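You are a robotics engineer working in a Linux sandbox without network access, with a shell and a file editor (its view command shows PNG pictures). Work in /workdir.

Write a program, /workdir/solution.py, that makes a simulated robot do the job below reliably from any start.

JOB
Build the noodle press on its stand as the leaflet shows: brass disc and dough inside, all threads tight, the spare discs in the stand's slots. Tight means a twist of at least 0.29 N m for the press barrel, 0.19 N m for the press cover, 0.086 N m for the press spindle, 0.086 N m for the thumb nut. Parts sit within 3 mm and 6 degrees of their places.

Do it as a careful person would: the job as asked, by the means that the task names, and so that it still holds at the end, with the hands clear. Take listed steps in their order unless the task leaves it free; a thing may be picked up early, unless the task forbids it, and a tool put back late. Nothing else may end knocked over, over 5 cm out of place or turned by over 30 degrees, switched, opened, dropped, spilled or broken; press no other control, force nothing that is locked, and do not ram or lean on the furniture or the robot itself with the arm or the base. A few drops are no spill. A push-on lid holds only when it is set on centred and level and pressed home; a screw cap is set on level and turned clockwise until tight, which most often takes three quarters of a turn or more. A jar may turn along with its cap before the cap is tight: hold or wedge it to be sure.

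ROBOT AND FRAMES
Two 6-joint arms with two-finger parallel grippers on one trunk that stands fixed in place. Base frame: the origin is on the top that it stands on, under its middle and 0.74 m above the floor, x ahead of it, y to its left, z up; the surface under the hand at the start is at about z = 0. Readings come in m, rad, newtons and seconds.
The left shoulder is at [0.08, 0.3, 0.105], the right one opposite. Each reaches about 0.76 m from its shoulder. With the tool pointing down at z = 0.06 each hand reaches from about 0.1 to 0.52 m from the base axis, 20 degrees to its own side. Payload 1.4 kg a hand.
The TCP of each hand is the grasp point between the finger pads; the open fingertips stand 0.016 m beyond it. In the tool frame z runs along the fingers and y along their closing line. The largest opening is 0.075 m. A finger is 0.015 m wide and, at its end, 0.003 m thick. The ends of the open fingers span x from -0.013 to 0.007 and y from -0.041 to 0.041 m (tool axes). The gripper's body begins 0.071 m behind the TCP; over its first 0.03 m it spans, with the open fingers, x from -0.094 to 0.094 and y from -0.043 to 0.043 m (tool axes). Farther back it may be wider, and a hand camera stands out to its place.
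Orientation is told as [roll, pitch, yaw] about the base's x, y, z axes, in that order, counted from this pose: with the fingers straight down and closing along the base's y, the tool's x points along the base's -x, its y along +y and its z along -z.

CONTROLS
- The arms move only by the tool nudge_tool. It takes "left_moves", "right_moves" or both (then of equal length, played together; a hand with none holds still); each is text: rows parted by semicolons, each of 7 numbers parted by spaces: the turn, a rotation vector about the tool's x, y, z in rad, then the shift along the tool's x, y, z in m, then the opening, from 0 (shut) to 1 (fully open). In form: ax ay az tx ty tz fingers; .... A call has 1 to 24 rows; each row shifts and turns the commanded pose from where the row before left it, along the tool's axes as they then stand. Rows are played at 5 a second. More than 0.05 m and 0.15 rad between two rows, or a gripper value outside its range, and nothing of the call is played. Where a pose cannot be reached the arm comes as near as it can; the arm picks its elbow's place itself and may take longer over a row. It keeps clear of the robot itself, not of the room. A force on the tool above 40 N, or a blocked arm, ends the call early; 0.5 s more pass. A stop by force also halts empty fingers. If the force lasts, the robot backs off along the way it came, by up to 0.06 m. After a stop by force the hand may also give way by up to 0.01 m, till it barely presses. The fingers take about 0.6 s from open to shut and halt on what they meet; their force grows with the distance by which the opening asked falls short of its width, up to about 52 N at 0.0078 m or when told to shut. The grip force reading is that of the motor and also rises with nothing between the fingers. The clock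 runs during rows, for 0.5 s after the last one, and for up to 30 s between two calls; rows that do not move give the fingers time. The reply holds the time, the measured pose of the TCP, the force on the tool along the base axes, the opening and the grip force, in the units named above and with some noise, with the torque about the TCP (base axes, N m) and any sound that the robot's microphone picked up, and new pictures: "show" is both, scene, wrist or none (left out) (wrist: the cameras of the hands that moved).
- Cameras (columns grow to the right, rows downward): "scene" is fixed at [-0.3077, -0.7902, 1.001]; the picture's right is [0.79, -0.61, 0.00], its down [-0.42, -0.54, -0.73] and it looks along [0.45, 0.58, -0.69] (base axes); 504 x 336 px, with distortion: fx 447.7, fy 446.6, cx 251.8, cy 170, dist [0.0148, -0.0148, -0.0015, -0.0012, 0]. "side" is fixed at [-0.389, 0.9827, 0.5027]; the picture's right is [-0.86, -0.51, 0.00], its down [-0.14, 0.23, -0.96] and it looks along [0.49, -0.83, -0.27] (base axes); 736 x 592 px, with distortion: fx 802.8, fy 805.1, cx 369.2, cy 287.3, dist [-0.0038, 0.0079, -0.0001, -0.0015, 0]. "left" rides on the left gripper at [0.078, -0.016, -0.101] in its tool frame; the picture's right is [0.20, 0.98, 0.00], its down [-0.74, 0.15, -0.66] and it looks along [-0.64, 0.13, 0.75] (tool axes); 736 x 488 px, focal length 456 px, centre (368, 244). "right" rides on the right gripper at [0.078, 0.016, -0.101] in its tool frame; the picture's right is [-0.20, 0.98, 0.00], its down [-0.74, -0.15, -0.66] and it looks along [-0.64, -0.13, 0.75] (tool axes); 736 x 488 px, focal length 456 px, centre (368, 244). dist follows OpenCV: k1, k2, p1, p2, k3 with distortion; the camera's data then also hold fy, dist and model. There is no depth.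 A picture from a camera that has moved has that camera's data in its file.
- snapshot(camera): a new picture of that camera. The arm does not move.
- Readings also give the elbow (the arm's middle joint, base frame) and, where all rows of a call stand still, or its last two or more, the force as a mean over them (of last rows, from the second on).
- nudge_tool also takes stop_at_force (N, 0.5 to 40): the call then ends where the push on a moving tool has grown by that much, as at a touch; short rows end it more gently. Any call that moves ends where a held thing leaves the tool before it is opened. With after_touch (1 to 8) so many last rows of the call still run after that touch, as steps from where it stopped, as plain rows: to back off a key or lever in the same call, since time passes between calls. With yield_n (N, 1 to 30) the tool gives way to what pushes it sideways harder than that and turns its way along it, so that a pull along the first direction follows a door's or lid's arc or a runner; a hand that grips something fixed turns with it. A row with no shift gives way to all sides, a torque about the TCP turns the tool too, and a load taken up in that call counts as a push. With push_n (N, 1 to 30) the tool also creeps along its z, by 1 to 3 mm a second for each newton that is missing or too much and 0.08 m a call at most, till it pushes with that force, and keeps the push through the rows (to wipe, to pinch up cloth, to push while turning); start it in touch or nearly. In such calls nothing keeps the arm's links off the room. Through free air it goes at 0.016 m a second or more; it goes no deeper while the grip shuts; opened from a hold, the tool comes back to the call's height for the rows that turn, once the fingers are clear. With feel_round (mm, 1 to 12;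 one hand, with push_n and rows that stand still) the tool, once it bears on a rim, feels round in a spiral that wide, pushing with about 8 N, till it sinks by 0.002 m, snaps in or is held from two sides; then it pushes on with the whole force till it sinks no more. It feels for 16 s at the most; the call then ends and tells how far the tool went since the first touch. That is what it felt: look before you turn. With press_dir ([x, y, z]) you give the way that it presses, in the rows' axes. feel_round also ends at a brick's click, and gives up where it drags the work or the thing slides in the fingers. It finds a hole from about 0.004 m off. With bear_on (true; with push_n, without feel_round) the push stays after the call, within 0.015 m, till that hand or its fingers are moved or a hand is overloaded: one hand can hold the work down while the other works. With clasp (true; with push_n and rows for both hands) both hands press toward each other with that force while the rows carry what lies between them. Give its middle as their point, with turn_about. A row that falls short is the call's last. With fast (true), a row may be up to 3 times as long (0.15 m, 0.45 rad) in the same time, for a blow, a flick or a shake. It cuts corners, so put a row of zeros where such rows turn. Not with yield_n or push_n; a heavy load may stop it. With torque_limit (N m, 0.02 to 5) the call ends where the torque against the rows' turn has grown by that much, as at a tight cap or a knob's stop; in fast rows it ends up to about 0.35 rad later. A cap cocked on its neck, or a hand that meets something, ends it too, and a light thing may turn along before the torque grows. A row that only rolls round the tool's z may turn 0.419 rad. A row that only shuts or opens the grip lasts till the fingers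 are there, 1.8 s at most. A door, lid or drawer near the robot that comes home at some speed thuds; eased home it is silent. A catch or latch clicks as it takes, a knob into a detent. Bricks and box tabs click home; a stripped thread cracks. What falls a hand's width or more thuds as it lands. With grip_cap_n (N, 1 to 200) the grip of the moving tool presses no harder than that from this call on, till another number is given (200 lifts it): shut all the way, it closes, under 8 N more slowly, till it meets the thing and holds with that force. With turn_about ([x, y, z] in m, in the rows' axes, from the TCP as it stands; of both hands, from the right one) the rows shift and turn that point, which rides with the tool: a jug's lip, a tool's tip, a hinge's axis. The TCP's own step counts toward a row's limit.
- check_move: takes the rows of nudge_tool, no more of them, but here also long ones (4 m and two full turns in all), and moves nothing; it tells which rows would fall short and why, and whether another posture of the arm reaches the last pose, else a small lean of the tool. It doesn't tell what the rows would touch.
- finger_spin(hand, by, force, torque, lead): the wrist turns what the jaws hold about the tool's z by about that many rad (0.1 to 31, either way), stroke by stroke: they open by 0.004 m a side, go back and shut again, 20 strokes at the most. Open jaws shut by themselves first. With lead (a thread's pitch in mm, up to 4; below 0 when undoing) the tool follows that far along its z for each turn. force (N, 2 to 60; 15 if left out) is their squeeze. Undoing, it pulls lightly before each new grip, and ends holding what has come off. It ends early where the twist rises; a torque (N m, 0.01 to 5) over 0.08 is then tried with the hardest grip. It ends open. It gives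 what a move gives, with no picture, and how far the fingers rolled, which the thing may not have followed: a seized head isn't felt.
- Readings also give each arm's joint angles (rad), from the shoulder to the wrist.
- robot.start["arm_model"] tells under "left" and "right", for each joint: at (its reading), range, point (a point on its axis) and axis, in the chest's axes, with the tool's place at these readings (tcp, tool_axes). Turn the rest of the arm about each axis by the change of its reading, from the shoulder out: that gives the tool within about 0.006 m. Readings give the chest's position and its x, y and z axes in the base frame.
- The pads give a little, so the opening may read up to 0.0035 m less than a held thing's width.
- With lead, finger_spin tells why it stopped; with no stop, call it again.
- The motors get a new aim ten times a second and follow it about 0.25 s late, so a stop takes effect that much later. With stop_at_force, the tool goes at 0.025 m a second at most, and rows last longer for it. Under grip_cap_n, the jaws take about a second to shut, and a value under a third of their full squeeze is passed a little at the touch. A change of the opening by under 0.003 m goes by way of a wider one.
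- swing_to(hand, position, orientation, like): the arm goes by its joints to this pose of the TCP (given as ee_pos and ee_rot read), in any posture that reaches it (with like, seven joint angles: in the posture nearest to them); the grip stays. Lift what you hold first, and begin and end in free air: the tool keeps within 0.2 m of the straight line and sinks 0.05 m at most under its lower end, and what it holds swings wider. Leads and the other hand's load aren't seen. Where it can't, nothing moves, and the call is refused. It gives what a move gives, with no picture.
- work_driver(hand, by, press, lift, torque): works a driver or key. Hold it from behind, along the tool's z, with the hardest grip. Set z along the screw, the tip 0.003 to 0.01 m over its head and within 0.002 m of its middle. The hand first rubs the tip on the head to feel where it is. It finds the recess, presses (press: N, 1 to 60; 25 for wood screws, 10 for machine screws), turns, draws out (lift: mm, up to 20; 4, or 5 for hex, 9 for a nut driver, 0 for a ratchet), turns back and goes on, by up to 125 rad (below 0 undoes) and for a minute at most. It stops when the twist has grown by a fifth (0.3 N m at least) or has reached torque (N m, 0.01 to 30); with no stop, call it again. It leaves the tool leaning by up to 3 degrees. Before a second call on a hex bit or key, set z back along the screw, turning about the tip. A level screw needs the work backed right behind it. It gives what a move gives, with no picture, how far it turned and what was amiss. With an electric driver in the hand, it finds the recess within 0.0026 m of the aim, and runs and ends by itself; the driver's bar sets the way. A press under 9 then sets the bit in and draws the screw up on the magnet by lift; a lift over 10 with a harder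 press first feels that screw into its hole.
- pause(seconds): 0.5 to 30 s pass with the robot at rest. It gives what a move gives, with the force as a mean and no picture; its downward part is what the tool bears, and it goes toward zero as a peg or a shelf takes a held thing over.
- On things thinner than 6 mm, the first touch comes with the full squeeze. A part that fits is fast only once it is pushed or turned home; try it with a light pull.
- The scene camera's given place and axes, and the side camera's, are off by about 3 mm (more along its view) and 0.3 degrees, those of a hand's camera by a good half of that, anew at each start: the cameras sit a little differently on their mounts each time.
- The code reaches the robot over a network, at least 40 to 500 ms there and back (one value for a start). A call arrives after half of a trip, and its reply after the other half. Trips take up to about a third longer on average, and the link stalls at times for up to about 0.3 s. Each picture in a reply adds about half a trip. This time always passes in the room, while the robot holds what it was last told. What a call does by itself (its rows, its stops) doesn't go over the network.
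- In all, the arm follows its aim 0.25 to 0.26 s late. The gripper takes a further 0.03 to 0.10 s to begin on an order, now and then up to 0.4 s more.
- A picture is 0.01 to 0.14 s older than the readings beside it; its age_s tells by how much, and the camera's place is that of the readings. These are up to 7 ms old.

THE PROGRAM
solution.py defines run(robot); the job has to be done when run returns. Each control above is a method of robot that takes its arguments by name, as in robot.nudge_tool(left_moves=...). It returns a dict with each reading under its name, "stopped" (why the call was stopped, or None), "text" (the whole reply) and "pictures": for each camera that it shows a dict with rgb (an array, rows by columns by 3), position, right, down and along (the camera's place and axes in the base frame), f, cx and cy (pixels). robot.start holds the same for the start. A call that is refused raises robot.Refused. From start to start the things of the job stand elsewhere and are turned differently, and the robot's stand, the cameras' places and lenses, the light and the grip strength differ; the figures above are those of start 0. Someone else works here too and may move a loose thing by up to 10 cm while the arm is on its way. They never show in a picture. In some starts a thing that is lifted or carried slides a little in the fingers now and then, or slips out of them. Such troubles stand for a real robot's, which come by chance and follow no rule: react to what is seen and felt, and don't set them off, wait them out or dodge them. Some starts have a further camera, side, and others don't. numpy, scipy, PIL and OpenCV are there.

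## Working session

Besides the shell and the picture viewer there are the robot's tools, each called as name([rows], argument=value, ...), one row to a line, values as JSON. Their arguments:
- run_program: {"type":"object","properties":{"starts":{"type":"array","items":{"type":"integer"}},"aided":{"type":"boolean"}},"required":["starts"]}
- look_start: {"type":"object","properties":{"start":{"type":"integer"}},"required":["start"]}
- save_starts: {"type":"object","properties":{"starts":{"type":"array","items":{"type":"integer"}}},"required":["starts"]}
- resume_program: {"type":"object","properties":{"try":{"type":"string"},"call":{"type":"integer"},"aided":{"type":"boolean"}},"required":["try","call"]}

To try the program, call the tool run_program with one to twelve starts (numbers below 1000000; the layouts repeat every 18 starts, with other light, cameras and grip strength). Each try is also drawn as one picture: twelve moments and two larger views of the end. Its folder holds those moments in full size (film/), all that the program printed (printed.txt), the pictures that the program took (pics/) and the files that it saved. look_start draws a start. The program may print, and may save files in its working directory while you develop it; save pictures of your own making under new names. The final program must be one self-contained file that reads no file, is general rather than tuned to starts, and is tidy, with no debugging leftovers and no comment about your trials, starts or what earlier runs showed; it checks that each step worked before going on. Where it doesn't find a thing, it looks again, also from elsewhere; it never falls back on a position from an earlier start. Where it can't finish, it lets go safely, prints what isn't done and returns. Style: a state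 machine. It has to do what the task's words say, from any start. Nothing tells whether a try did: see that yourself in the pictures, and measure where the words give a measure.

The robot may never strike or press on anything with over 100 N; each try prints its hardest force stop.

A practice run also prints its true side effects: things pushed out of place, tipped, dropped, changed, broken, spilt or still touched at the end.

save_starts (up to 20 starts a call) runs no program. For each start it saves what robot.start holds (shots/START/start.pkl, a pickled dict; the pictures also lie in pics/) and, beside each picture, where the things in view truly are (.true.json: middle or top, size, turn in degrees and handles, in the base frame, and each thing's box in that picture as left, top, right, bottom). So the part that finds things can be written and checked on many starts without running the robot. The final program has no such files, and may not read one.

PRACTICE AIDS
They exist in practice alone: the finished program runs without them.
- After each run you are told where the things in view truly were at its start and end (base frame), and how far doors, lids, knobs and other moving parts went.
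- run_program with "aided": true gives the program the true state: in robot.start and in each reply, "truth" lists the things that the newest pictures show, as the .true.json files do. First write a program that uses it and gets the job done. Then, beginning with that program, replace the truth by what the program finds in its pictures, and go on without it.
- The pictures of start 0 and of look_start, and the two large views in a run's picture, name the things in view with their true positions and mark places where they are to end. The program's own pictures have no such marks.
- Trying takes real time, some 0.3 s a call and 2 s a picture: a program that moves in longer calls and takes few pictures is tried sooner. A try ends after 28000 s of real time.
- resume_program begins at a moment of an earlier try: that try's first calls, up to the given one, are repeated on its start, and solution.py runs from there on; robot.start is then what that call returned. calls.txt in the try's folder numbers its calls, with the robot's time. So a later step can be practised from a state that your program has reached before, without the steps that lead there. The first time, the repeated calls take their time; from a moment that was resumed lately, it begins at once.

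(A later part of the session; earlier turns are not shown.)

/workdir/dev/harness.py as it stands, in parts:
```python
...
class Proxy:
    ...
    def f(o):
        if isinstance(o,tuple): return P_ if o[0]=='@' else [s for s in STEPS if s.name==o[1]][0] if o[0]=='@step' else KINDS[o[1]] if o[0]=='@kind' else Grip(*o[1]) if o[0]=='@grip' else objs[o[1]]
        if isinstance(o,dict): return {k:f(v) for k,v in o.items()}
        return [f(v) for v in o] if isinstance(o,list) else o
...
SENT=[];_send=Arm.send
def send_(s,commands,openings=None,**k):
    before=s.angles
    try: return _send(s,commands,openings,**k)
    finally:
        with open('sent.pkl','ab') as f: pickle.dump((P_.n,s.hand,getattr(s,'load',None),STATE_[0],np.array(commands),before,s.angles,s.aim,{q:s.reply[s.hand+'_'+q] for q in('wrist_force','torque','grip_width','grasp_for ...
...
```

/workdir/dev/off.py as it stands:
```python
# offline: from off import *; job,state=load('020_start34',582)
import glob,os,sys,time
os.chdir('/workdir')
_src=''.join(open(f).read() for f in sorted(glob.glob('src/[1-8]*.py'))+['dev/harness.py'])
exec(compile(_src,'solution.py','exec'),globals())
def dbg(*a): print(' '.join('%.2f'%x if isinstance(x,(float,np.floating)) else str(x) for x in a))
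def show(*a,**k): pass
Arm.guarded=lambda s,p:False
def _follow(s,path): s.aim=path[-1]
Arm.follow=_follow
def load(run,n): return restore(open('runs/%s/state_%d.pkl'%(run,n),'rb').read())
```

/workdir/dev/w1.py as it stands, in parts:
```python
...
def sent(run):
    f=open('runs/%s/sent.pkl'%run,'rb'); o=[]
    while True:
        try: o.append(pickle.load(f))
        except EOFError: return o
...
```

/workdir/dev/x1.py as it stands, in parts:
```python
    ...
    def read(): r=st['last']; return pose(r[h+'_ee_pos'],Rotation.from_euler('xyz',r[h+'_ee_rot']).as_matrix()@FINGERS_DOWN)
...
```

run_program(starts=[19,28,47,31,34,18,27,21], aided=true)

```text
start 19: the program ran to its end; ended at 344 s after 220 calls; force stops 0; side effects: none; picture: runs/022_start19/film.png
truly, at the start (base frame, m): six-sided ring middle [0.268, 0.303, 0.02], turned -175.0 degrees; brass disc middle [0.35, 0.215, 0.021], turned -90.0 degrees; steel disc middle [0.251, 0.02, 0.035], turned -180.0 degrees; copper disc middle [0.251, 0.08, 0.035], turned 180.0 degrees; black disc middle [0.251, 0.05, 0.035], turned 180.0 degrees; dough roll middle [0.422, 0.393, 0.028], turned -56.0 degrees; piston middle [0.154, 0.2, 0.012], turned -20.0 degrees; cross handle middle [0.295, -0.205, 0.025], turned 0.0 degrees; press barrel middle [0.287, 0.378, 0.043], turned -86.0 degrees; press cover middle [0.153, -0.073, 0.013], turned 166.0 degrees; press spindle middle [0.425, -0.205, 0.064], turned -90.0 degrees; thumb nut middle [0.273, -0.043, 0.022], turned 153.0 degrees; egg pakoda middle [0.368, 0.521, 0.025], turned 160.0 degrees; egg pakoda middle [0.444, 0.521, 0.025], turned -60.0 degrees; bamboo parts board middle [0.34, 0.05, 0.02], turned -90.0 degrees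; red chutney pot middle [0.528, 0.521, 0.026], turned -90.0 degrees
truly, at the end (base frame, m): six-sided ring middle [0.38, 0.075, 0.046], turned 86.0 degrees; brass disc middle [0.38, 0.075, 0.042], turned -108.0 degrees; steel disc middle [0.251, 0.02, 0.035], turned 180.0 degrees; copper disc middle [0.251, 0.08, 0.035], turned -180.0 degrees; black disc middle [0.251, 0.05, 0.035], turned -180.0 degrees; dough roll middle [0.422, 0.393, 0.028], turned -56.0 degrees; piston middle [0.154, 0.2, 0.012], turned -20.0 degrees; cross handle middle [0.295, -0.205, 0.025], turned 0.0 degrees; press barrel middle [0.38, 0.075, 0.089], turned 52.0 degrees; press cover middle [0.153, -0.073, 0.013], turned 166.0 degrees; press spindle middle [0.425, -0.205, 0.064], turned -90.0 degrees; thumb nut middle [0.273, -0.043, 0.022], turned 153.0 degrees; press stand middle [0.38, 0.03, 0.031], turned -90.0 degrees; bamboo parts board middle [0.34, 0.05, 0.02], turned -90.0 degrees; noodle press leaflet middle [0.59, 0.072, 0.133], turned -89.0 degrees
^
  File "solution.py", line 2131, in send_
    try: return _send(s,commands,openings,**k)
                ~~~~~^^^^^^^^^^^^^^^^^^^^^^^^^
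TypeError: Arm.send() got multiple values for argument 'fast'

start 28: the program ran to its end; ended at 343 s after 211 calls; force stops 0; side effects: none; picture: runs/022_start28/film.png
truly, at the start (base frame, m): six-sided ring middle [0.177, -0.237, 0.008], turned -73.0 degrees; brass disc middle [0.35, 0.015, 0.021], turned -90.0 degrees; steel disc middle [0.251, -0.18, 0.035], turned 180.0 degrees; copper disc middle [0.251, -0.12, 0.035], turned 180.0 degrees; black disc middle [0.251, -0.15, 0.035], turned 180.0 degrees; dough roll middle [0.157, -0.016, 0.028], turned 27.0 degrees; piston middle [0.289, 0.173, 0.012], turned -153.0 degrees; cross handle middle [0.295, -0.405, 0.025], turned 0.0 degrees; press barrel middle [0.177, 0.088, 0.043], turned -25.0 degrees; press cover middle [0.25, -0.011, 0.025], turned -58.0 degrees; press spindle middle [0.425, -0.405, 0.064], turned -90.0 degrees; thumb nut middle [0.398, -0.34, 0.022], turned 141.0 degrees; egg pakoda middle [0.368, 0.321, 0.025], turned 160.0 degrees; egg pakoda middle [0.444, 0.321, 0.025], turned -60.0 degrees; platter middle [0.45, 0.36, 0.006], turned -90.0 degrees; egg pakoda middle [0.368, 0.399, 0.025], turned 90.0 degrees
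truly, at the end (base frame, m): six-sided ring middle [0.38, -0.125, 0.046], turned 86.0 degrees; brass disc middle [0.381, -0.125, 0.042], turned -108.0 degrees; steel disc middle [0.251, -0.18, 0.035], turned -180.0 degrees; copper disc middle [0.251, -0.12, 0.035], turned 180.0 degrees; black disc middle [0.251, -0.15, 0.035], turned 180.0 degrees; dough roll middle [0.157, -0.016, 0.028], turned 27.0 degrees; piston middle [0.289, 0.173, 0.012], turned -153.0 degrees; cross handle middle [0.295, -0.405, 0.025], turned 0.0 degrees; press barrel middle [0.38, -0.125, 0.089], turned 86.0 degrees; press cover middle [0.25, -0.011, 0.025], turned -58.0 degrees; press spindle middle [0.425, -0.405, 0.064], turned -90.0 degrees; thumb nut middle [0.398, -0.34, 0.022], turned 141.0 degrees; press stand middle [0.38, -0.17, 0.031], turned -90.0 degrees; bamboo parts board middle [0.34, -0.15, 0.02], turned -90.0 degrees; noodle press leaflet middle [0.615, -0.208, 0.133], turned -89.0 degrees; egg pakoda middle [0.368, 0.321, 0.025], turned 160.0 degrees
^
  File "solution.py", line 2131, in send_
    try: return _send(s,commands,openings,**k)
                ~~~~~^^^^^^^^^^^^^^^^^^^^^^^^^
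TypeError: Arm.send() got multiple values for argument 'fast'

start 47: the program ran to its end; ended at 324 s after 245 calls; force stops 0; side effects: none; picture: runs/022_start47/film.png
truly, at the start (base frame, m): six-sided ring middle [0.162, -0.003, 0.008], turned -85.0 degrees; brass disc middle [0.35, 0.115, 0.021], turned -90.0 degrees; steel disc middle [0.251, -0.08, 0.035], turned -180.0 degrees; copper disc middle [0.251, -0.02, 0.035], turned -180.0 degrees; black disc middle [0.251, -0.05, 0.035], turned -180.0 degrees; dough roll middle [0.186, 0.143, 0.028], turned -178.0 degrees; piston middle [0.22, 0.225, 0.024], turned -143.0 degrees; cross handle middle [0.295, -0.305, 0.025], turned 0.0 degrees; press barrel middle [0.331, 0.189, 0.055], turned 23.0 degrees; press cover middle [0.161, -0.082, 0.013], turned 160.0 degrees; press spindle middle [0.425, -0.305, 0.064], turned -90.0 degrees; thumb nut middle [0.238, -0.166, 0.022], turned 49.0 degrees; egg pakoda middle [0.368, 0.421, 0.025], turned 160.0 degrees; egg pakoda middle [0.444, 0.421, 0.025], turned -60.0 degrees; red chutney pot middle [0.528, 0.421, 0.026], turned -90.0 degrees; platter middle [0.45, 0.46, 0.006], turned -90.0 degrees
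truly, at the end (base frame, m): six-sided ring middle [0.38, -0.025, 0.046], turned -94.0 degrees; brass disc middle [0.38, -0.025, 0.042], turned -93.0 degrees; steel disc middle [0.251, -0.08, 0.035], turned 180.0 degrees; copper disc middle [0.251, -0.02, 0.035], turned 180.0 degrees; black disc middle [0.251, -0.05, 0.035], turned 180.0 degrees; dough roll middle [0.186, 0.143, 0.028], turned -178.0 degrees; piston middle [0.22, 0.225, 0.024], turned -143.0 degrees; cross handle middle [0.295, -0.305, 0.025], turned 0.0 degrees; press barrel middle [0.38, -0.025, 0.089], turned -171.0 degrees; press cover middle [0.161, -0.082, 0.013], turned 160.0 degrees; press spindle middle [0.425, -0.305, 0.064], turned -90.0 degrees; thumb nut middle [0.238, -0.166, 0.022], turned 49.0 degrees; press stand middle [0.38, -0.07, 0.031], turned -90.0 degrees; bamboo parts board middle [0.34, -0.05, 0.02], turned -90.0 degrees; noodle press leaflet middle [0.596, -0.094, 0.133], turned -86.0 degrees
Setback in insert: the press barrel doesn't go in
^
  File "solution.py", line 2131, in send_
    try: return _send(s,commands,openings,**k)
                ~~~~~^^^^^^^^^^^^^^^^^^^^^^^^^
TypeError: Arm.send() got multiple values for argument 'fast'

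start 31: the program ran to its end; ended at 347 s after 216 calls; force stops 0; side effects: none; picture: runs/022_start31/film.png
truly, at the start (base frame, m): six-sided ring middle [0.335, 0.144, 0.02], turned -41.0 degrees; brass disc middle [0.35, 0.065, 0.021], turned -90.0 degrees; steel disc middle [0.251, -0.13, 0.035], turned 180.0 degrees; copper disc middle [0.251, -0.07, 0.035], turned 180.0 degrees; black disc middle [0.251, -0.1, 0.035], turned 180.0 degrees; dough roll middle [0.231, -0.03, 0.04], turned 37.0 degrees; piston middle [0.227, 0.151, 0.024], turned -64.0 degrees; cross handle middle [0.295, -0.355, 0.025], turned 0.0 degrees; press barrel middle [0.155, 0.08, 0.043], turned -75.0 degrees; press cover middle [0.413, -0.298, 0.025], turned 10.0 degrees; press spindle middle [0.425, -0.355, 0.064], turned -90.0 degrees; thumb nut middle [0.433, -0.416, 0.01], turned -61.0 degrees; egg pakoda middle [0.368, 0.371, 0.025], turned 160.0 degrees; egg pakoda middle [0.444, 0.371, 0.025], turned -60.0 degrees; platter middle [0.45, 0.41, 0.006], turned -90.0 degrees; red chutney pot middle [0.528, 0.371, 0.026], turned -90.0 degrees
truly, at the end (base frame, m): six-sided ring middle [0.38, -0.075, 0.046], turned -94.0 degrees; brass disc middle [0.381, -0.075, 0.042], turned -122.0 degrees; steel disc middle [0.251, -0.13, 0.035], turned 180.0 degrees; copper disc middle [0.251, -0.07, 0.035], turned -180.0 degrees; black disc middle [0.251, -0.1, 0.035], turned 180.0 degrees; dough roll middle [0.231, -0.03, 0.04], turned 36.0 degrees; piston middle [0.227, 0.151, 0.024], turned -64.0 degrees; cross handle middle [0.295, -0.355, 0.025], turned 0.0 degrees; press barrel middle [0.38, -0.075, 0.089], turned 68.0 degrees; press cover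 middle [0.413, -0.298, 0.025], turned 10.0 degrees; press spindle middle [0.425, -0.355, 0.064], turned -90.0 degrees; thumb nut middle [0.433, -0.416, 0.01], turned -61.0 degrees; press stand middle [0.38, -0.12, 0.031], turned -90.0 degrees; bamboo parts board middle [0.34, -0.1, 0.02], turned -90.0 degrees; noodle press leaflet middle [0.602, -0.038, 0.133], turned -92.0 degrees; egg pakoda middle [0.368, 0.371, 0.025], turned 160.0 degrees
^
  File "solution.py", line 2131, in send_
    try: return _send(s,commands,openings,**k)
                ~~~~~^^^^^^^^^^^^^^^^^^^^^^^^^
TypeError: Arm.send() got multiple values for argument 'fast'

start 34: the program ran to its end; ended at 381 s after 246 calls; force stops 0; side effects: none; picture: runs/022_start34/film.png
truly, at the start (base frame, m): six-sided ring middle [0.253, -0.227, 0.02], turned -47.0 degrees; brass disc middle [0.35, 0.065, 0.021], turned -90.0 degrees; steel disc middle [0.251, -0.13, 0.035], turned -180.0 degrees; copper disc middle [0.251, -0.07, 0.035], turned -180.0 degrees; black disc middle [0.251, -0.1, 0.035], turned -180.0 degrees; dough roll middle [0.449, 0.037, 0.04], turned 120.0 degrees; piston middle [0.166, 0.13, 0.012], turned -61.0 degrees; cross handle middle [0.295, -0.355, 0.025], turned 0.0 degrees; press barrel middle [0.433, 0.117, 0.055], turned -134.0 degrees; press cover middle [0.155, -0.09, 0.013], turned -95.0 degrees; press spindle middle [0.425, -0.355, 0.064], turned -90.0 degrees; thumb nut middle [0.458, -0.293, 0.022], turned -110.0 degrees; egg pakoda middle [0.368, 0.371, 0.025], turned 160.0 degrees; egg pakoda middle [0.444, 0.371, 0.025], turned -60.0 degrees; platter middle [0.45, 0.41, 0.006], turned -90.0 degrees; red chutney pot middle [0.528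, 0.371, 0.026], turned -90.0 degrees
truly, at the end (base frame, m): six-sided ring middle [0.38, -0.075, 0.046], turned -34.0 degrees; brass disc middle [0.38, -0.076, 0.042], turned -94.0 degrees; steel disc middle [0.251, -0.13, 0.035], turned 180.0 degrees; copper disc middle [0.251, -0.07, 0.035], turned 180.0 degrees; black disc middle [0.251, -0.1, 0.035], turned 180.0 degrees; dough roll middle [0.449, 0.037, 0.04], turned 120.0 degrees; piston middle [0.166, 0.13, 0.012], turned -61.0 degrees; cross handle middle [0.295, -0.355, 0.025], turned 0.0 degrees; press barrel middle [0.38, -0.075, 0.089], turned 19.0 degrees; press cover middle [0.155, -0.09, 0.013], turned -95.0 degrees; press spindle middle [0.425, -0.355, 0.064], turned -90.0 degrees; thumb nut middle [0.458, -0.293, 0.022], turned -110.0 degrees; press stand middle [0.38, -0.12, 0.031], turned -90.0 degrees; bamboo parts board middle [0.34, -0.1, 0.02], turned -90.0 degrees; noodle press leaflet middle [0.601, -0.109, 0.133], turned -91.0 degrees; egg pakoda middle [0.368, 0.371, 0.025], turned 160.0 degrees
Setback in check: the brass disc doesn't sit in its place
^
  File "solution.py", line 2131, in send_
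    try: return _send(s,commands,openings,**k)
                ~~~~~^^^^^^^^^^^^^^^^^^^^^^^^^
TypeError: Arm.send() got multiple values for argument 'fast'

start 18: the program ran to its end; ended at 264 s after 215 calls; force stops 0; side effects: none; picture: runs/022_start18/film.png
truly, at the start (base frame, m): six-sided ring middle [0.361, 0.138, 0.02], turned 96.0 degrees; brass disc middle [0.3, 0.065, 0.021], turned -90.0 degrees; steel disc middle [0.201, -0.13, 0.035], turned 180.0 degrees; copper disc middle [0.201, -0.07, 0.035], turned 180.0 degrees; black disc middle [0.201, -0.1, 0.035], turned 180.0 degrees; dough roll middle [0.164, -0.029, 0.04], turned 9.0 degrees; piston middle [0.335, 0.242, 0.012], turned -42.0 degrees; cross handle middle [0.245, -0.355, 0.025], turned 0.0 degrees; press barrel middle [0.232, 0.253, 0.043], turned 74.0 degrees; press cover middle [0.147, -0.206, 0.021], turned -12.0 degrees; press spindle middle [0.375, -0.355, 0.064], turned -90.0 degrees; thumb nut middle [0.206, -0.308, 0.022], turned 70.0 degrees; egg pakoda middle [0.394, 0.371, 0.025], turned -60.0 degrees; red chutney pot middle [0.478, 0.371, 0.026], turned -90.0 degrees; egg pakoda middle [0.318, 0.371, 0.025], turned 160.0 degrees; platter middle [0.4, 0.41, 0.006], turned -90.0 degrees
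truly, at the end (base frame, m): six-sided ring middle [0.33, -0.075, 0.046], turned 86.0 degrees; brass disc middle [0.33, -0.074, 0.042], turned -109.0 degrees; steel disc middle [0.201, -0.13, 0.035], turned 180.0 degrees; copper disc middle [0.201, -0.07, 0.035], turned -180.0 degrees; black disc middle [0.201, -0.1, 0.035], turned 180.0 degrees; dough roll middle [0.164, -0.029, 0.04], turned 9.0 degrees; piston middle [0.335, 0.242, 0.012], turned -42.0 degrees; cross handle middle [0.245, -0.355, 0.025], turned 0.0 degrees; press barrel middle [0.33, -0.075, 0.089], turned 156.0 degrees; press cover middle [0.147, -0.206, 0.021], turned -12.0 degrees; press spindle middle [0.375, -0.355, 0.064], turned -90.0 degrees; thumb nut middle [0.206, -0.308, 0.022], turned 70.0 degrees; press stand middle [0.33, -0.12, 0.031], turned -90.0 degrees; bamboo parts board middle [0.29, -0.1, 0.02], turned -90.0 degrees; noodle press leaflet middle [0.548, -0.08, 0.133], turned -89.0 degrees; egg pakoda middle [0.318, 0.371, 0.025], turned 160.0 degrees
^
  File "solution.py", line 2131, in send_
    try: return _send(s,commands,openings,**k)
                ~~~~~^^^^^^^^^^^^^^^^^^^^^^^^^
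TypeError: Arm.send() got multiple values for argument 'fast'

start 27: the program ran to its end; ended at 336 s after 245 calls; force stops 0; side effects: none; picture: runs/022_start27/film.png
truly, at the start (base frame, m): six-sided ring middle [0.222, 0.198, 0.02], turned 30.0 degrees; brass disc middle [0.3, 0.065, 0.021], turned -90.0 degrees; steel disc middle [0.201, -0.13, 0.035], turned 180.0 degrees; copper disc middle [0.201, -0.07, 0.035], turned 180.0 degrees; black disc middle [0.201, -0.1, 0.035], turned 180.0 degrees; dough roll middle [0.13, -0.002, 0.028], turned -149.0 degrees; piston middle [0.388, 0.061, 0.024], turned -144.0 degrees; cross handle middle [0.245, -0.355, 0.025], turned 0.0 degrees; press barrel middle [0.316, 0.23, 0.043], turned -91.0 degrees; press cover middle [0.246, -0.29, 0.025], turned -156.0 degrees; press spindle middle [0.375, -0.355, 0.064], turned -90.0 degrees; thumb nut middle [0.395, -0.433, 0.01], turned 60.0 degrees; egg pakoda middle [0.394, 0.371, 0.025], turned -60.0 degrees; red chutney pot middle [0.478, 0.371, 0.026], turned -90.0 degrees; egg pakoda middle [0.318, 0.371, 0.025], turned 160.0 degrees; platter middle [0.4, 0.41, 0.006], turned -90.0 degrees
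truly, at the end (base frame, m): six-sided ring middle [0.33, -0.075, 0.046], turned -34.0 degrees; brass disc middle [0.331, -0.075, 0.042], turned -109.0 degrees; steel disc middle [0.201, -0.13, 0.035], turned 180.0 degrees; copper disc middle [0.201, -0.07, 0.035], turned -180.0 degrees; black disc middle [0.201, -0.1, 0.035], turned 180.0 degrees; dough roll middle [0.13, -0.002, 0.028], turned -149.0 degrees; piston middle [0.388, 0.061, 0.024], turned -144.0 degrees; cross handle middle [0.245, -0.355, 0.025], turned 0.0 degrees; press barrel middle [0.33, -0.075, 0.089], turned 21.0 degrees; press cover middle [0.246, -0.29, 0.025], turned -156.0 degrees; press spindle middle [0.375, -0.355, 0.064], turned -90.0 degrees; thumb nut middle [0.395, -0.433, 0.01], turned 60.0 degrees; press stand middle [0.33, -0.12, 0.031], turned -90.0 degrees; bamboo parts board middle [0.29, -0.1, 0.02], turned -90.0 degrees; noodle press leaflet middle [0.548, -0.151, 0.133], turned -90.0 degrees; egg pakoda middle [0.318, 0.371, 0.025], turned 160.0 degrees
Setback in check: the brass disc doesn't sit in its place
^
  File "solution.py", line 2131, in send_
    try: return _send(s,commands,openings,**k)
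                ~~~~~^^^^^^^^^^^^^^^^^^^^^^^^^
TypeError: Arm.send() got multiple values for argument 'fast'

start 21: the program ran to its end; ended at 351 s after 216 calls; force stops 0; side effects: none; picture: runs/022_start21/film.png
truly, at the start (base frame, m): six-sided ring middle [0.131, -0.102, 0.014], turned 51.0 degrees; brass disc middle [0.3, 0.165, 0.021], turned -90.0 degrees; steel disc middle [0.201, -0.03, 0.035], turned -180.0 degrees; copper disc middle [0.201, 0.03, 0.035], turned -180.0 degrees; black disc middle [0.201, 0.0, 0.035], turned -180.0 degrees; dough roll middle [0.138, 0.167, 0.028], turned 48.0 degrees; piston middle [0.263, 0.32, 0.012], turned 94.0 degrees; cross handle middle [0.245, -0.255, 0.025], turned 0.0 degrees; press barrel middle [0.366, 0.193, 0.055], turned 70.0 degrees; press cover middle [0.277, -0.338, 0.013], turned -45.0 degrees; press spindle middle [0.375, -0.255, 0.064], turned -90.0 degrees; thumb nut middle [0.414, 0.043, 0.022], turned 21.0 degrees; egg pakoda middle [0.394, 0.471, 0.025], turned -60.0 degrees; egg pakoda middle [0.318, 0.471, 0.025], turned 160.0 degrees; red chutney pot middle [0.478, 0.471, 0.026], turned -90.0 degrees; platter middle [0.4, 0.51, 0.006], turned -90.0 degrees
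truly, at the end (base frame, m): six-sided ring middle [0.33, 0.025, 0.046], turned 146.0 degrees; brass disc middle [0.33, 0.024, 0.042], turned -18.0 degrees; steel disc middle [0.201, -0.03, 0.035], turned -180.0 degrees; copper disc middle [0.201, 0.03, 0.035], turned -180.0 degrees; black disc middle [0.201, 0.0, 0.035], turned -180.0 degrees; dough roll middle [0.138, 0.167, 0.028], turned 48.0 degrees; piston middle [0.263, 0.32, 0.012], turned 94.0 degrees; cross handle middle [0.245, -0.255, 0.025], turned 0.0 degrees; press barrel middle [0.33, 0.025, 0.089], turned -132.0 degrees; press cover middle [0.277, -0.338, 0.013], turned -45.0 degrees; press spindle middle [0.375, -0.255, 0.064], turned -90.0 degrees; thumb nut middle [0.414, 0.043, 0.022], turned 21.0 degrees; press stand middle [0.33, -0.02, 0.031], turned -90.0 degrees; bamboo parts board middle [0.29, 0.0, 0.02], turned -90.0 degrees; noodle press leaflet middle [0.552, -0.02, 0.133], turned -93.0 degrees
^
  File "solution.py", line 2131, in send_
    try: return _send(s,commands,openings,**k)
                ~~~~~^^^^^^^^^^^^^^^^^^^^^^^^^
TypeError: Arm.send() got multiple values for argument 'fast'
```

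```bash
cd /workdir && sed -i 's/def send_(s,commands,openings=None,\*\*k)/def send_(s,commands,**k)/; s/_send(s,commands,openings,\*\*k)/_send(s,commands,**k)/' dev/harness.py && awk '$1>=80' runs/022_start47/log.txt | grep -v -E " cal |aligned" | cut -c1-170 | sed -n '1,200p' | awk '/== aim press barrel/{f=1} f' | head -75
```

```text
 181   222 == aim press barrel real 429
 182   222 in hand 0.66 182 [ 0.19 -0.12 -0.33 -0.14 -0.11  0.12] width 45.50
 189   236 stand 0.56 1313 [ 0.51 -0.17  0.    0.   -0.   -0.04] was [40. 25.]
 189   236   TRUTH s stand [380 -70  12  49] yaw -90 tilt 0
 190   236 in hand 0.65 182 [ 0.02  0.02 -0.01  0.05  0.06 -0.08] width 45.50
 190   236   sight 0.55 282 [ 0.64  1.   -2.2  -0.61  1.22  0.08]
 190   236   sight 0.44 282 [-0.19  1.55 -0.78 -0.36  0.05  0.26]
 190   236   sight 0.65 184 [-1.79  1.01  0.44  0.01 -0.02  0.01]
 190   236 sighted [-1.11  0.84 -0.53 -0.3   0.38  0.06] +- [0.32 0.25 0.28 0.32 0.33 0.65]
 190   236 == insert press barrel real 461
 192   240   creep 2 2 [0.93 1.35 0.56] [  3.58 -15.     9.4   -6.77  -2.31  -1.75]
 193   241   creep 3 2 [-0.77  2.3   0.91] [ -0.83 -10.17   2.84  -2.51   1.62  -0.43]
 194   241   creep 4 2 [-0.12 -1.23  2.27] [-1.03 -6.38 -0.7  -5.11 -1.05 -1.01]
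 195   242   creep 5 2 [ 0.94 -2.02  2.52] [ 0.67 -3.4   0.24 -4.53 -1.7  -0.9 ]
 195   242   TRUTH  barrel [382 -27  58 143] yaw 47 tilt 0 ed ring [380 -25  38  54] yaw -90 tilt 0
 198   245   lowered -0.28 [ 1.69 -1.46  5.38 -0.76 -0.79 -0.05]
 200   251   lowered 0.34 [ 0.96  0.02  5.14 -0.12 -0.03  0.11]
 202   257   lowered 0.16 [ 0.84 -2.51  5.76 -0.64 -0.31 -0.21]
 204   263   lowered 0.76 [ 1.27 -0.99  5.47 -0.38 -0.26  0.05]
 204   263 SETBACK the press barrel doesn't go in
 204   263 == recover press barrel real 515
 207   268 == carry press barrel real 523
 209   269 == aim press barrel real 526
 210   269 in hand 0.54 185 [ 0.38  0.49  1.53  0.59 -0.64  0.37] width 45.50
 217   284 stand 0.56 1299 [ 0.41 -0.16  0.    0.   -0.    0.02] was [40. 25.]
 217   284   TRUTH s stand [380 -70  12  49] yaw -90 tilt 0
 218   284 in hand 0.65 185 [-0.31 -0.49 -1.55 -0.4   0.36  0.18] width 45.50
 218   284   sight 0.59 282 [ 0.33  0.68 -0.12 -0.76  1.35  0.03]
 218   284   sight 0.44 282 [-0.36  1.38 -0.5   0.04  0.71 -0.47]
 218   284   sight 0.65 184 [-1.04  0.74  0.32  0.05 -0.   -0.  ]
 218   284 sighted [-0.67  0.66  0.07 -0.22  0.67 -0.13] +- [0.3  0.25 0.27 0.33 0.33 0.65]
 218   284 == insert press barrel real 559
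 221   288   creep 3 3 [-0.   -0.11  0.39] [ -3.29 -13.1   11.11  -9.43   3.29  -1.14]
 221   288   TRUTH  barrel [380 -25  55 140] yaw 47 tilt 1 ed ring [380 -25  38  54] yaw -90 tilt 0
 226   292   lowered -5.28 [-0.94  0.28  0.6  -0.14 -0.49 -0.23]
 226   292   TRUTH  barrel [380 -24  48 133] yaw 47 tilt 0 ed ring [380 -24  38  54] yaw -90 tilt 0
 226   292 == start_thread press barrel real 571
 227   296 first turn 90.00 [-0.51  0.1   0.04] 0.05
 227   296   TRUTH  barrel [379 -25  47 133] yaw -42 tilt 1
 230   299 == take_stance press barrel real 585
 232   299 stand 0.54 631 [ 0.37  0.76 -0.    0.    0.   -0.06] was [40. 25.]
 232   299   TRUTH s stand [380 -70  12  49] yaw -90 tilt 0
 232   299 locate press barrel 0.55 466 [ 1.29 -0.13  9.8 ] [0.03 0.61] yaw -1.73 [0.55 0.47 0.44] [466, 464, 468]
 232   299   TRUTH  barrel [380 -25  48 133] yaw -42 tilt 0
 232   299 stroke 2.18 left pitch 45.00 130.00
 238   309 == screw press barrel real 600
 241   312   creep 1 1 [-0.28  0.17  0.  ] [-1.18  0.24 -6.26  2.88  3.3  -0.28]
 243   322 stroke 0.36 False 130.00 T 0.07 w 46.90
 243   322   TRUTH  barrel [380 -25  47 132] yaw -171 tilt 1 s stand [380 -70  12  49] yaw -90 tilt 0
 245   324 Traceback (most recent call last):
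  File "solution.py", line 2141, in run
    job.run(state)
    ~~~~~~~^^^^^^^
  File "solution.py", line 1714, in run
    state = state()
  File "solution.py", line 1871, in screw
    arm.send(arm.commands(arm.arc(centre, -turned, step=0.28)), fast=True)
    ~~~~~~~~^^^^^^^^^^^^^^^^^^^^^^^^^^^^^^^^^^^^^^^^^^^^^^^^^^^^^^^^^^^^^^
  File "solution.py", line 2131, in send_
    try: return _send(s,commands,openings,**k)
                ~~~~~^^^^^^^^^^^^^^^^^^^^^^^^^
TypeError: Arm.send() got multiple values for argument 'fast'
 245   324 real 628.44 cpu 74.93
```

```bash
cd /workdir && grep -n "def send_" -A3 dev/harness.py | cut -c1-100; for s in 19 28 31 34 18 27 21; do echo "--$s"; grep -E "== (pick|insert|tamp)|creep|lowered|SETB" runs/022_start$s/log.txt | awk '/==/{printf "\n%s %s: ",$4,$6} /creep/{gsub(/[\[\]]/," "); printf "(%.1f %.1f %.1f)",$6,$7,$8} /lowered/{gsub(/[\[\]]/," "); printf " L(%.1f %.1f %.1f)",$5,$6,$7} /SETB/{printf " SB"}' | grep -v "^pick"; done
```

```text
87:def send_(s,commands,**k):
88-    before=s.angles
89-    try: return _send(s,commands,**k)
90-    finally:
--19

insert ring: (-0.1 0.1 0.1) L(-0.3 -0.8 -0.5)
insert disc: (0.1 1.6 -0.1)(1.8 -0.2 -0.2)(-0.8 2.0 -0.6)(0.4 0.3 -0.3)
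insert barrel: (-0.8 1.8 -1.0)(0.2 1.4 -3.0)(1.7 1.1 -2.3)(0.2 0.8 -0.2) L(-0.5 -0.7 4.1) L(0.3 1.2 -0.8)(0.7 0.3 -0.4)(-0.1 0.4 -0.6)
--28

insert ring: (-0.1 -0.5 -0.3) L(0.0 -0.7 1.2)
insert disc: (-0.4 0.6 -0.8)(-1.4 -0.1 -0.5)(0.2 0.8 0.7)(0.2 0.5 0.7)
insert barrel: (-1.0 1.2 1.7)(0.4 0.2 -1.9)(-1.6 0.1 1.6)(1.9 0.9 0.9) L(0.3 0.3 -0.2)(-0.5 0.2 -1.0)(-0.7 -0.6 -0.3)(1.3 -0.3 1.2)(0.1 -0.2 0.1)
--31

insert ring: (-0.1 0.7 -1.7)(0.4 0.4 -0.8) L(1.3 -0.1 2.0)
insert disc: (0.3 0.5 0.7)
insert barrel: (0.3 -0.5 0.0) L(-0.7 -0.2 -0.3)(-0.5 0.2 -0.6)
--34

insert ring: (-0.2 0.5 -0.4) L(-0.5 0.9 1.3)
insert disc: (1.1 0.1 0.7)(0.1 -0.4 -0.1) SB
tamp disc:  L(-1.3 0.5 1.1) L(1.2 -0.2 1.1) L(0.2 -0.5 1.1) L(1.9 -0.1 1.2)
insert barrel: (0.3 -1.4 -1.2)(0.8 -1.4 -1.6)(0.6 0.0 -1.4)(0.8 1.8 -1.1) L(0.7 0.0 -1.2)(-2.2 0.2 -0.1)(0.3 0.4 1.2)(2.0 0.3 0.8)(-1.9 -0.4 -1.2)
--18

insert ring: (0.9 0.4 -0.2)(0.8 0.4 -0.3)(-1.1 2.5 -0.6)(0.7 -1.5 0.2) L(0.1 -0.8 2.0)
insert disc: (-0.1 0.2 -0.4)
insert barrel: (-1.0 -0.9 -0.3)(-1.6 0.8 0.2)(1.5 -2.1 4.0)(0.6 -0.7 0.6) L(-0.5 0.3 -0.1)(-0.2 -0.5 -0.5)
--27

insert ring: (0.0 0.5 -1.4)(1.5 1.6 -2.0)(-0.2 0.7 -1.4)(-1.6 0.3 1.3) L(-0.0 -1.7 0.5)
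insert disc: (-0.5 0.5 1.5)(-0.3 -0.9 -1.0)(-1.1 -0.8 -0.2)(0.1 0.5 1.0) SB
tamp disc:  L(-0.8 0.4 0.9) L(0.3 0.3 1.4) L(0.1 1.3 1.4) L(0.1 -0.2 1.2)
insert barrel: (-0.3 -0.3 -0.3) L(-0.3 0.1 0.4)(-0.2 0.6 -0.6)
--21

insert ring: (-0.3 0.8 -0.8)(0.7 -0.3 -0.8)(1.1 -0.1 0.3)(0.5 0.1 0.2) L(-1.0 0.5 -0.2)
insert disc: (-0.7 -0.5 -0.2)(-0.6 -0.5 -0.1)(-0.4 -0.5 0.0)
insert barrel: (0.1 -0.3 0.9) L(-0.6 -0.4 0.1)(-1.1 -1.1 -0.4)(-0.4 0.0 0.4)
```

```bash
cd /workdir/dev && cat > w3.py <<'EOF'
from w1 import *
R=[]
for s in (19,28,47,31,34,18,27,21):
    run='022_start%d'%s; S=sent(run)
    for a,b,c in zip(S,S[1:],S[2:]):
        if a[1]==b[1]==c[1] and len(c[4])==1 and c[3] in('pick','insert','screw') and norm(c[4][-1]-b[4][-1])>1e-6 and norm(c[4][-1]-c[5])>1e-6:
            R.append((s,c[0],c[3],c[2],c[4][-1]-b[4][-1],c[6]-c[5],b[4][-1]-b[6],c[4][-1]-c[6],b[6]-b[5],len(b[4])))
    job,_=load(run,max(int(f.split('_')[-1][:-4]) for f in glob.glob('runs/%s/state_*.pkl'%run)))
    print(s,'play',[ (a.calibration.values[12:18]*1e3).round(1) for a in job.arms])
import re
keep_=[]
for s in set(r[0] for r in R):
    L=open('runs/022_start%d/log.txt'%s).read().split('\n'); ok=set()
    for l in L:
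        w=l.split()
        if len(w)>4 and w[2]=='creep': ok|=set(range(int(w[0])-int(w[3])+1,int(w[0])+1))
    keep_+=[r for r in R if r[0]==s and r[1] in ok]
R=keep_; print(len(R))
for j in range(6):
    dc=np.array([r[4][j] for r in R])*1e3; dq=np.array([r[5][j] for r in R])*1e3; pq=np.array([r[8][j] for r in R])*1e3
    for tag,m in (('cont',(dc*pq>0)&(abs(pq)>2)),('rev',(dc*pq<0)&(abs(pq)>2))):
        x=abs(dc[m]); y=dq[m]*np.sign(dc[m]); o=[]
        for lo,hi in((0,3),(3,6),(6,10),(10,15),(15,22),(22,30),(30,60)):
            k=(x>=lo)&(x<hi)
            if k.sum()>2: o.append('%4.1f>%4.1f±%3.1f(%d)'%(x[k].mean(),y[k].mean(),y[k].std(),k.sum()))
        print(j,tag,*o)
EOF
python3 w3.py
```

```text
19 play [array([-2.7,  0. ,  0. , -0.5, -0.9, -0.6]), array([-2.3, -0.7,  0. ,  0.1, -0.6, -0.2])]
28 play [array([-2.9,  0.3,  0.2, -0.9, -1.2, -0.6]), array([-3.3, -0.9,  0.4, -0.1, -1.5, -0.5])]
47 play [array([-2.2, -0.4, -0.1, -0.6,  0.3,  0.1]), array([-1.8, -0.3, -0.2, -0.5, -0.3, -0.8])]
31 play [array([-3.1, -0.7, -0.2, -0.1, -1.5, -0.1]), array([-2.9, -0.5, -0. , -0.4, -1.3, -0.9])]
34 play [array([-3. , -0.8,  0. , -0.7, -0.7,  0. ]), array([-2.6, -0.3,  0. , -0.2, -1.1, -0.7])]
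18 play [array([-3.1, -0.6, -0.3,  0. , -1.3, -0.5]), array([-2.7, -0.8, -0.1, -0.9, -1.1, -1.3])]
27 play [array([-2.4, -0.5, -0.1,  0.2, -1.9, -0.6]), array([-2. , -0.9, -0.1, -0.3, -1.1, -0.7])]
21 play [array([-2.7, -0.2,  0.1, -0.9, -0.8, -0.7]), array([-2.7, -0.6,  0.1, -0.2, -0.6, -0.7])]
176
0 cont  1.3> 2.1±1.3(26)  4.4> 4.6±3.0(14)  8.1> 5.7±3.6(3)
0 rev  1.4>-0.0±2.0(9)  4.4> 2.0±1.7(16)  7.2> 4.1±1.1(18) 12.3> 5.4±2.2(11) 16.2> 8.3±2.1(3)
1 cont  1.5> 3.3±2.7(30)  4.4> 4.4±3.9(15)  7.6> 9.0±3.3(14)
1 rev  0.9>-1.1±1.7(4)  4.3> 0.3±1.1(7)  6.9>-0.1±1.8(6) 12.5> 1.7±1.7(5) 18.7> 2.3±1.4(6) 23.8> 5.9±5.7(17)
2 cont  1.1> 3.5±3.7(18)  4.1> 5.6±5.7(12)  7.9> 8.3±5.7(22) 11.9>12.7±3.8(29) 19.2>17.2±4.1(5) 25.2>21.8±8.3(9) 34.4>33.6±9.7(3)
2 rev  1.8>-3.4±1.5(3)  5.1> 0.9±5.0(8)  8.4>-0.9±1.0(7) 11.7>-0.2±1.5(5) 19.7> 2.0±2.3(10) 24.3> 7.4±5.6(14)
3 cont  1.2> 3.4±3.5(19)  4.2> 6.0±5.6(14)  8.1> 9.2±4.1(9) 12.7>13.3±4.0(25) 17.6>17.4±5.1(26) 25.2>22.6±6.7(11) 33.1>34.9±6.6(4)
3 rev  1.4>-3.1±1.6(4)  4.0>-2.6±1.9(7)  8.0> 2.4±4.5(9) 12.2> 2.2±2.9(9) 19.1> 8.9±4.4(28)
4 cont  1.3> 2.2±2.6(30)  4.0> 3.5±3.4(6)  7.7> 8.2±4.7(3) 11.1>10.8±3.3(3)
4 rev  1.9>-0.5±1.4(12)  4.5> 1.4±2.8(16)  7.3> 2.0±1.6(10) 13.1> 4.4±2.4(14) 16.4> 7.9±2.7(5)
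5 cont  1.2> 1.5±2.3(18)  4.0> 4.9±3.5(6) 11.9>12.5±3.3(3)
5 rev  1.3>-0.3±1.1(10)  4.4> 1.2±2.1(15)  7.7> 1.9±2.1(18) 14.1> 5.3±2.9(17) 16.7> 8.7±3.8(6)
```

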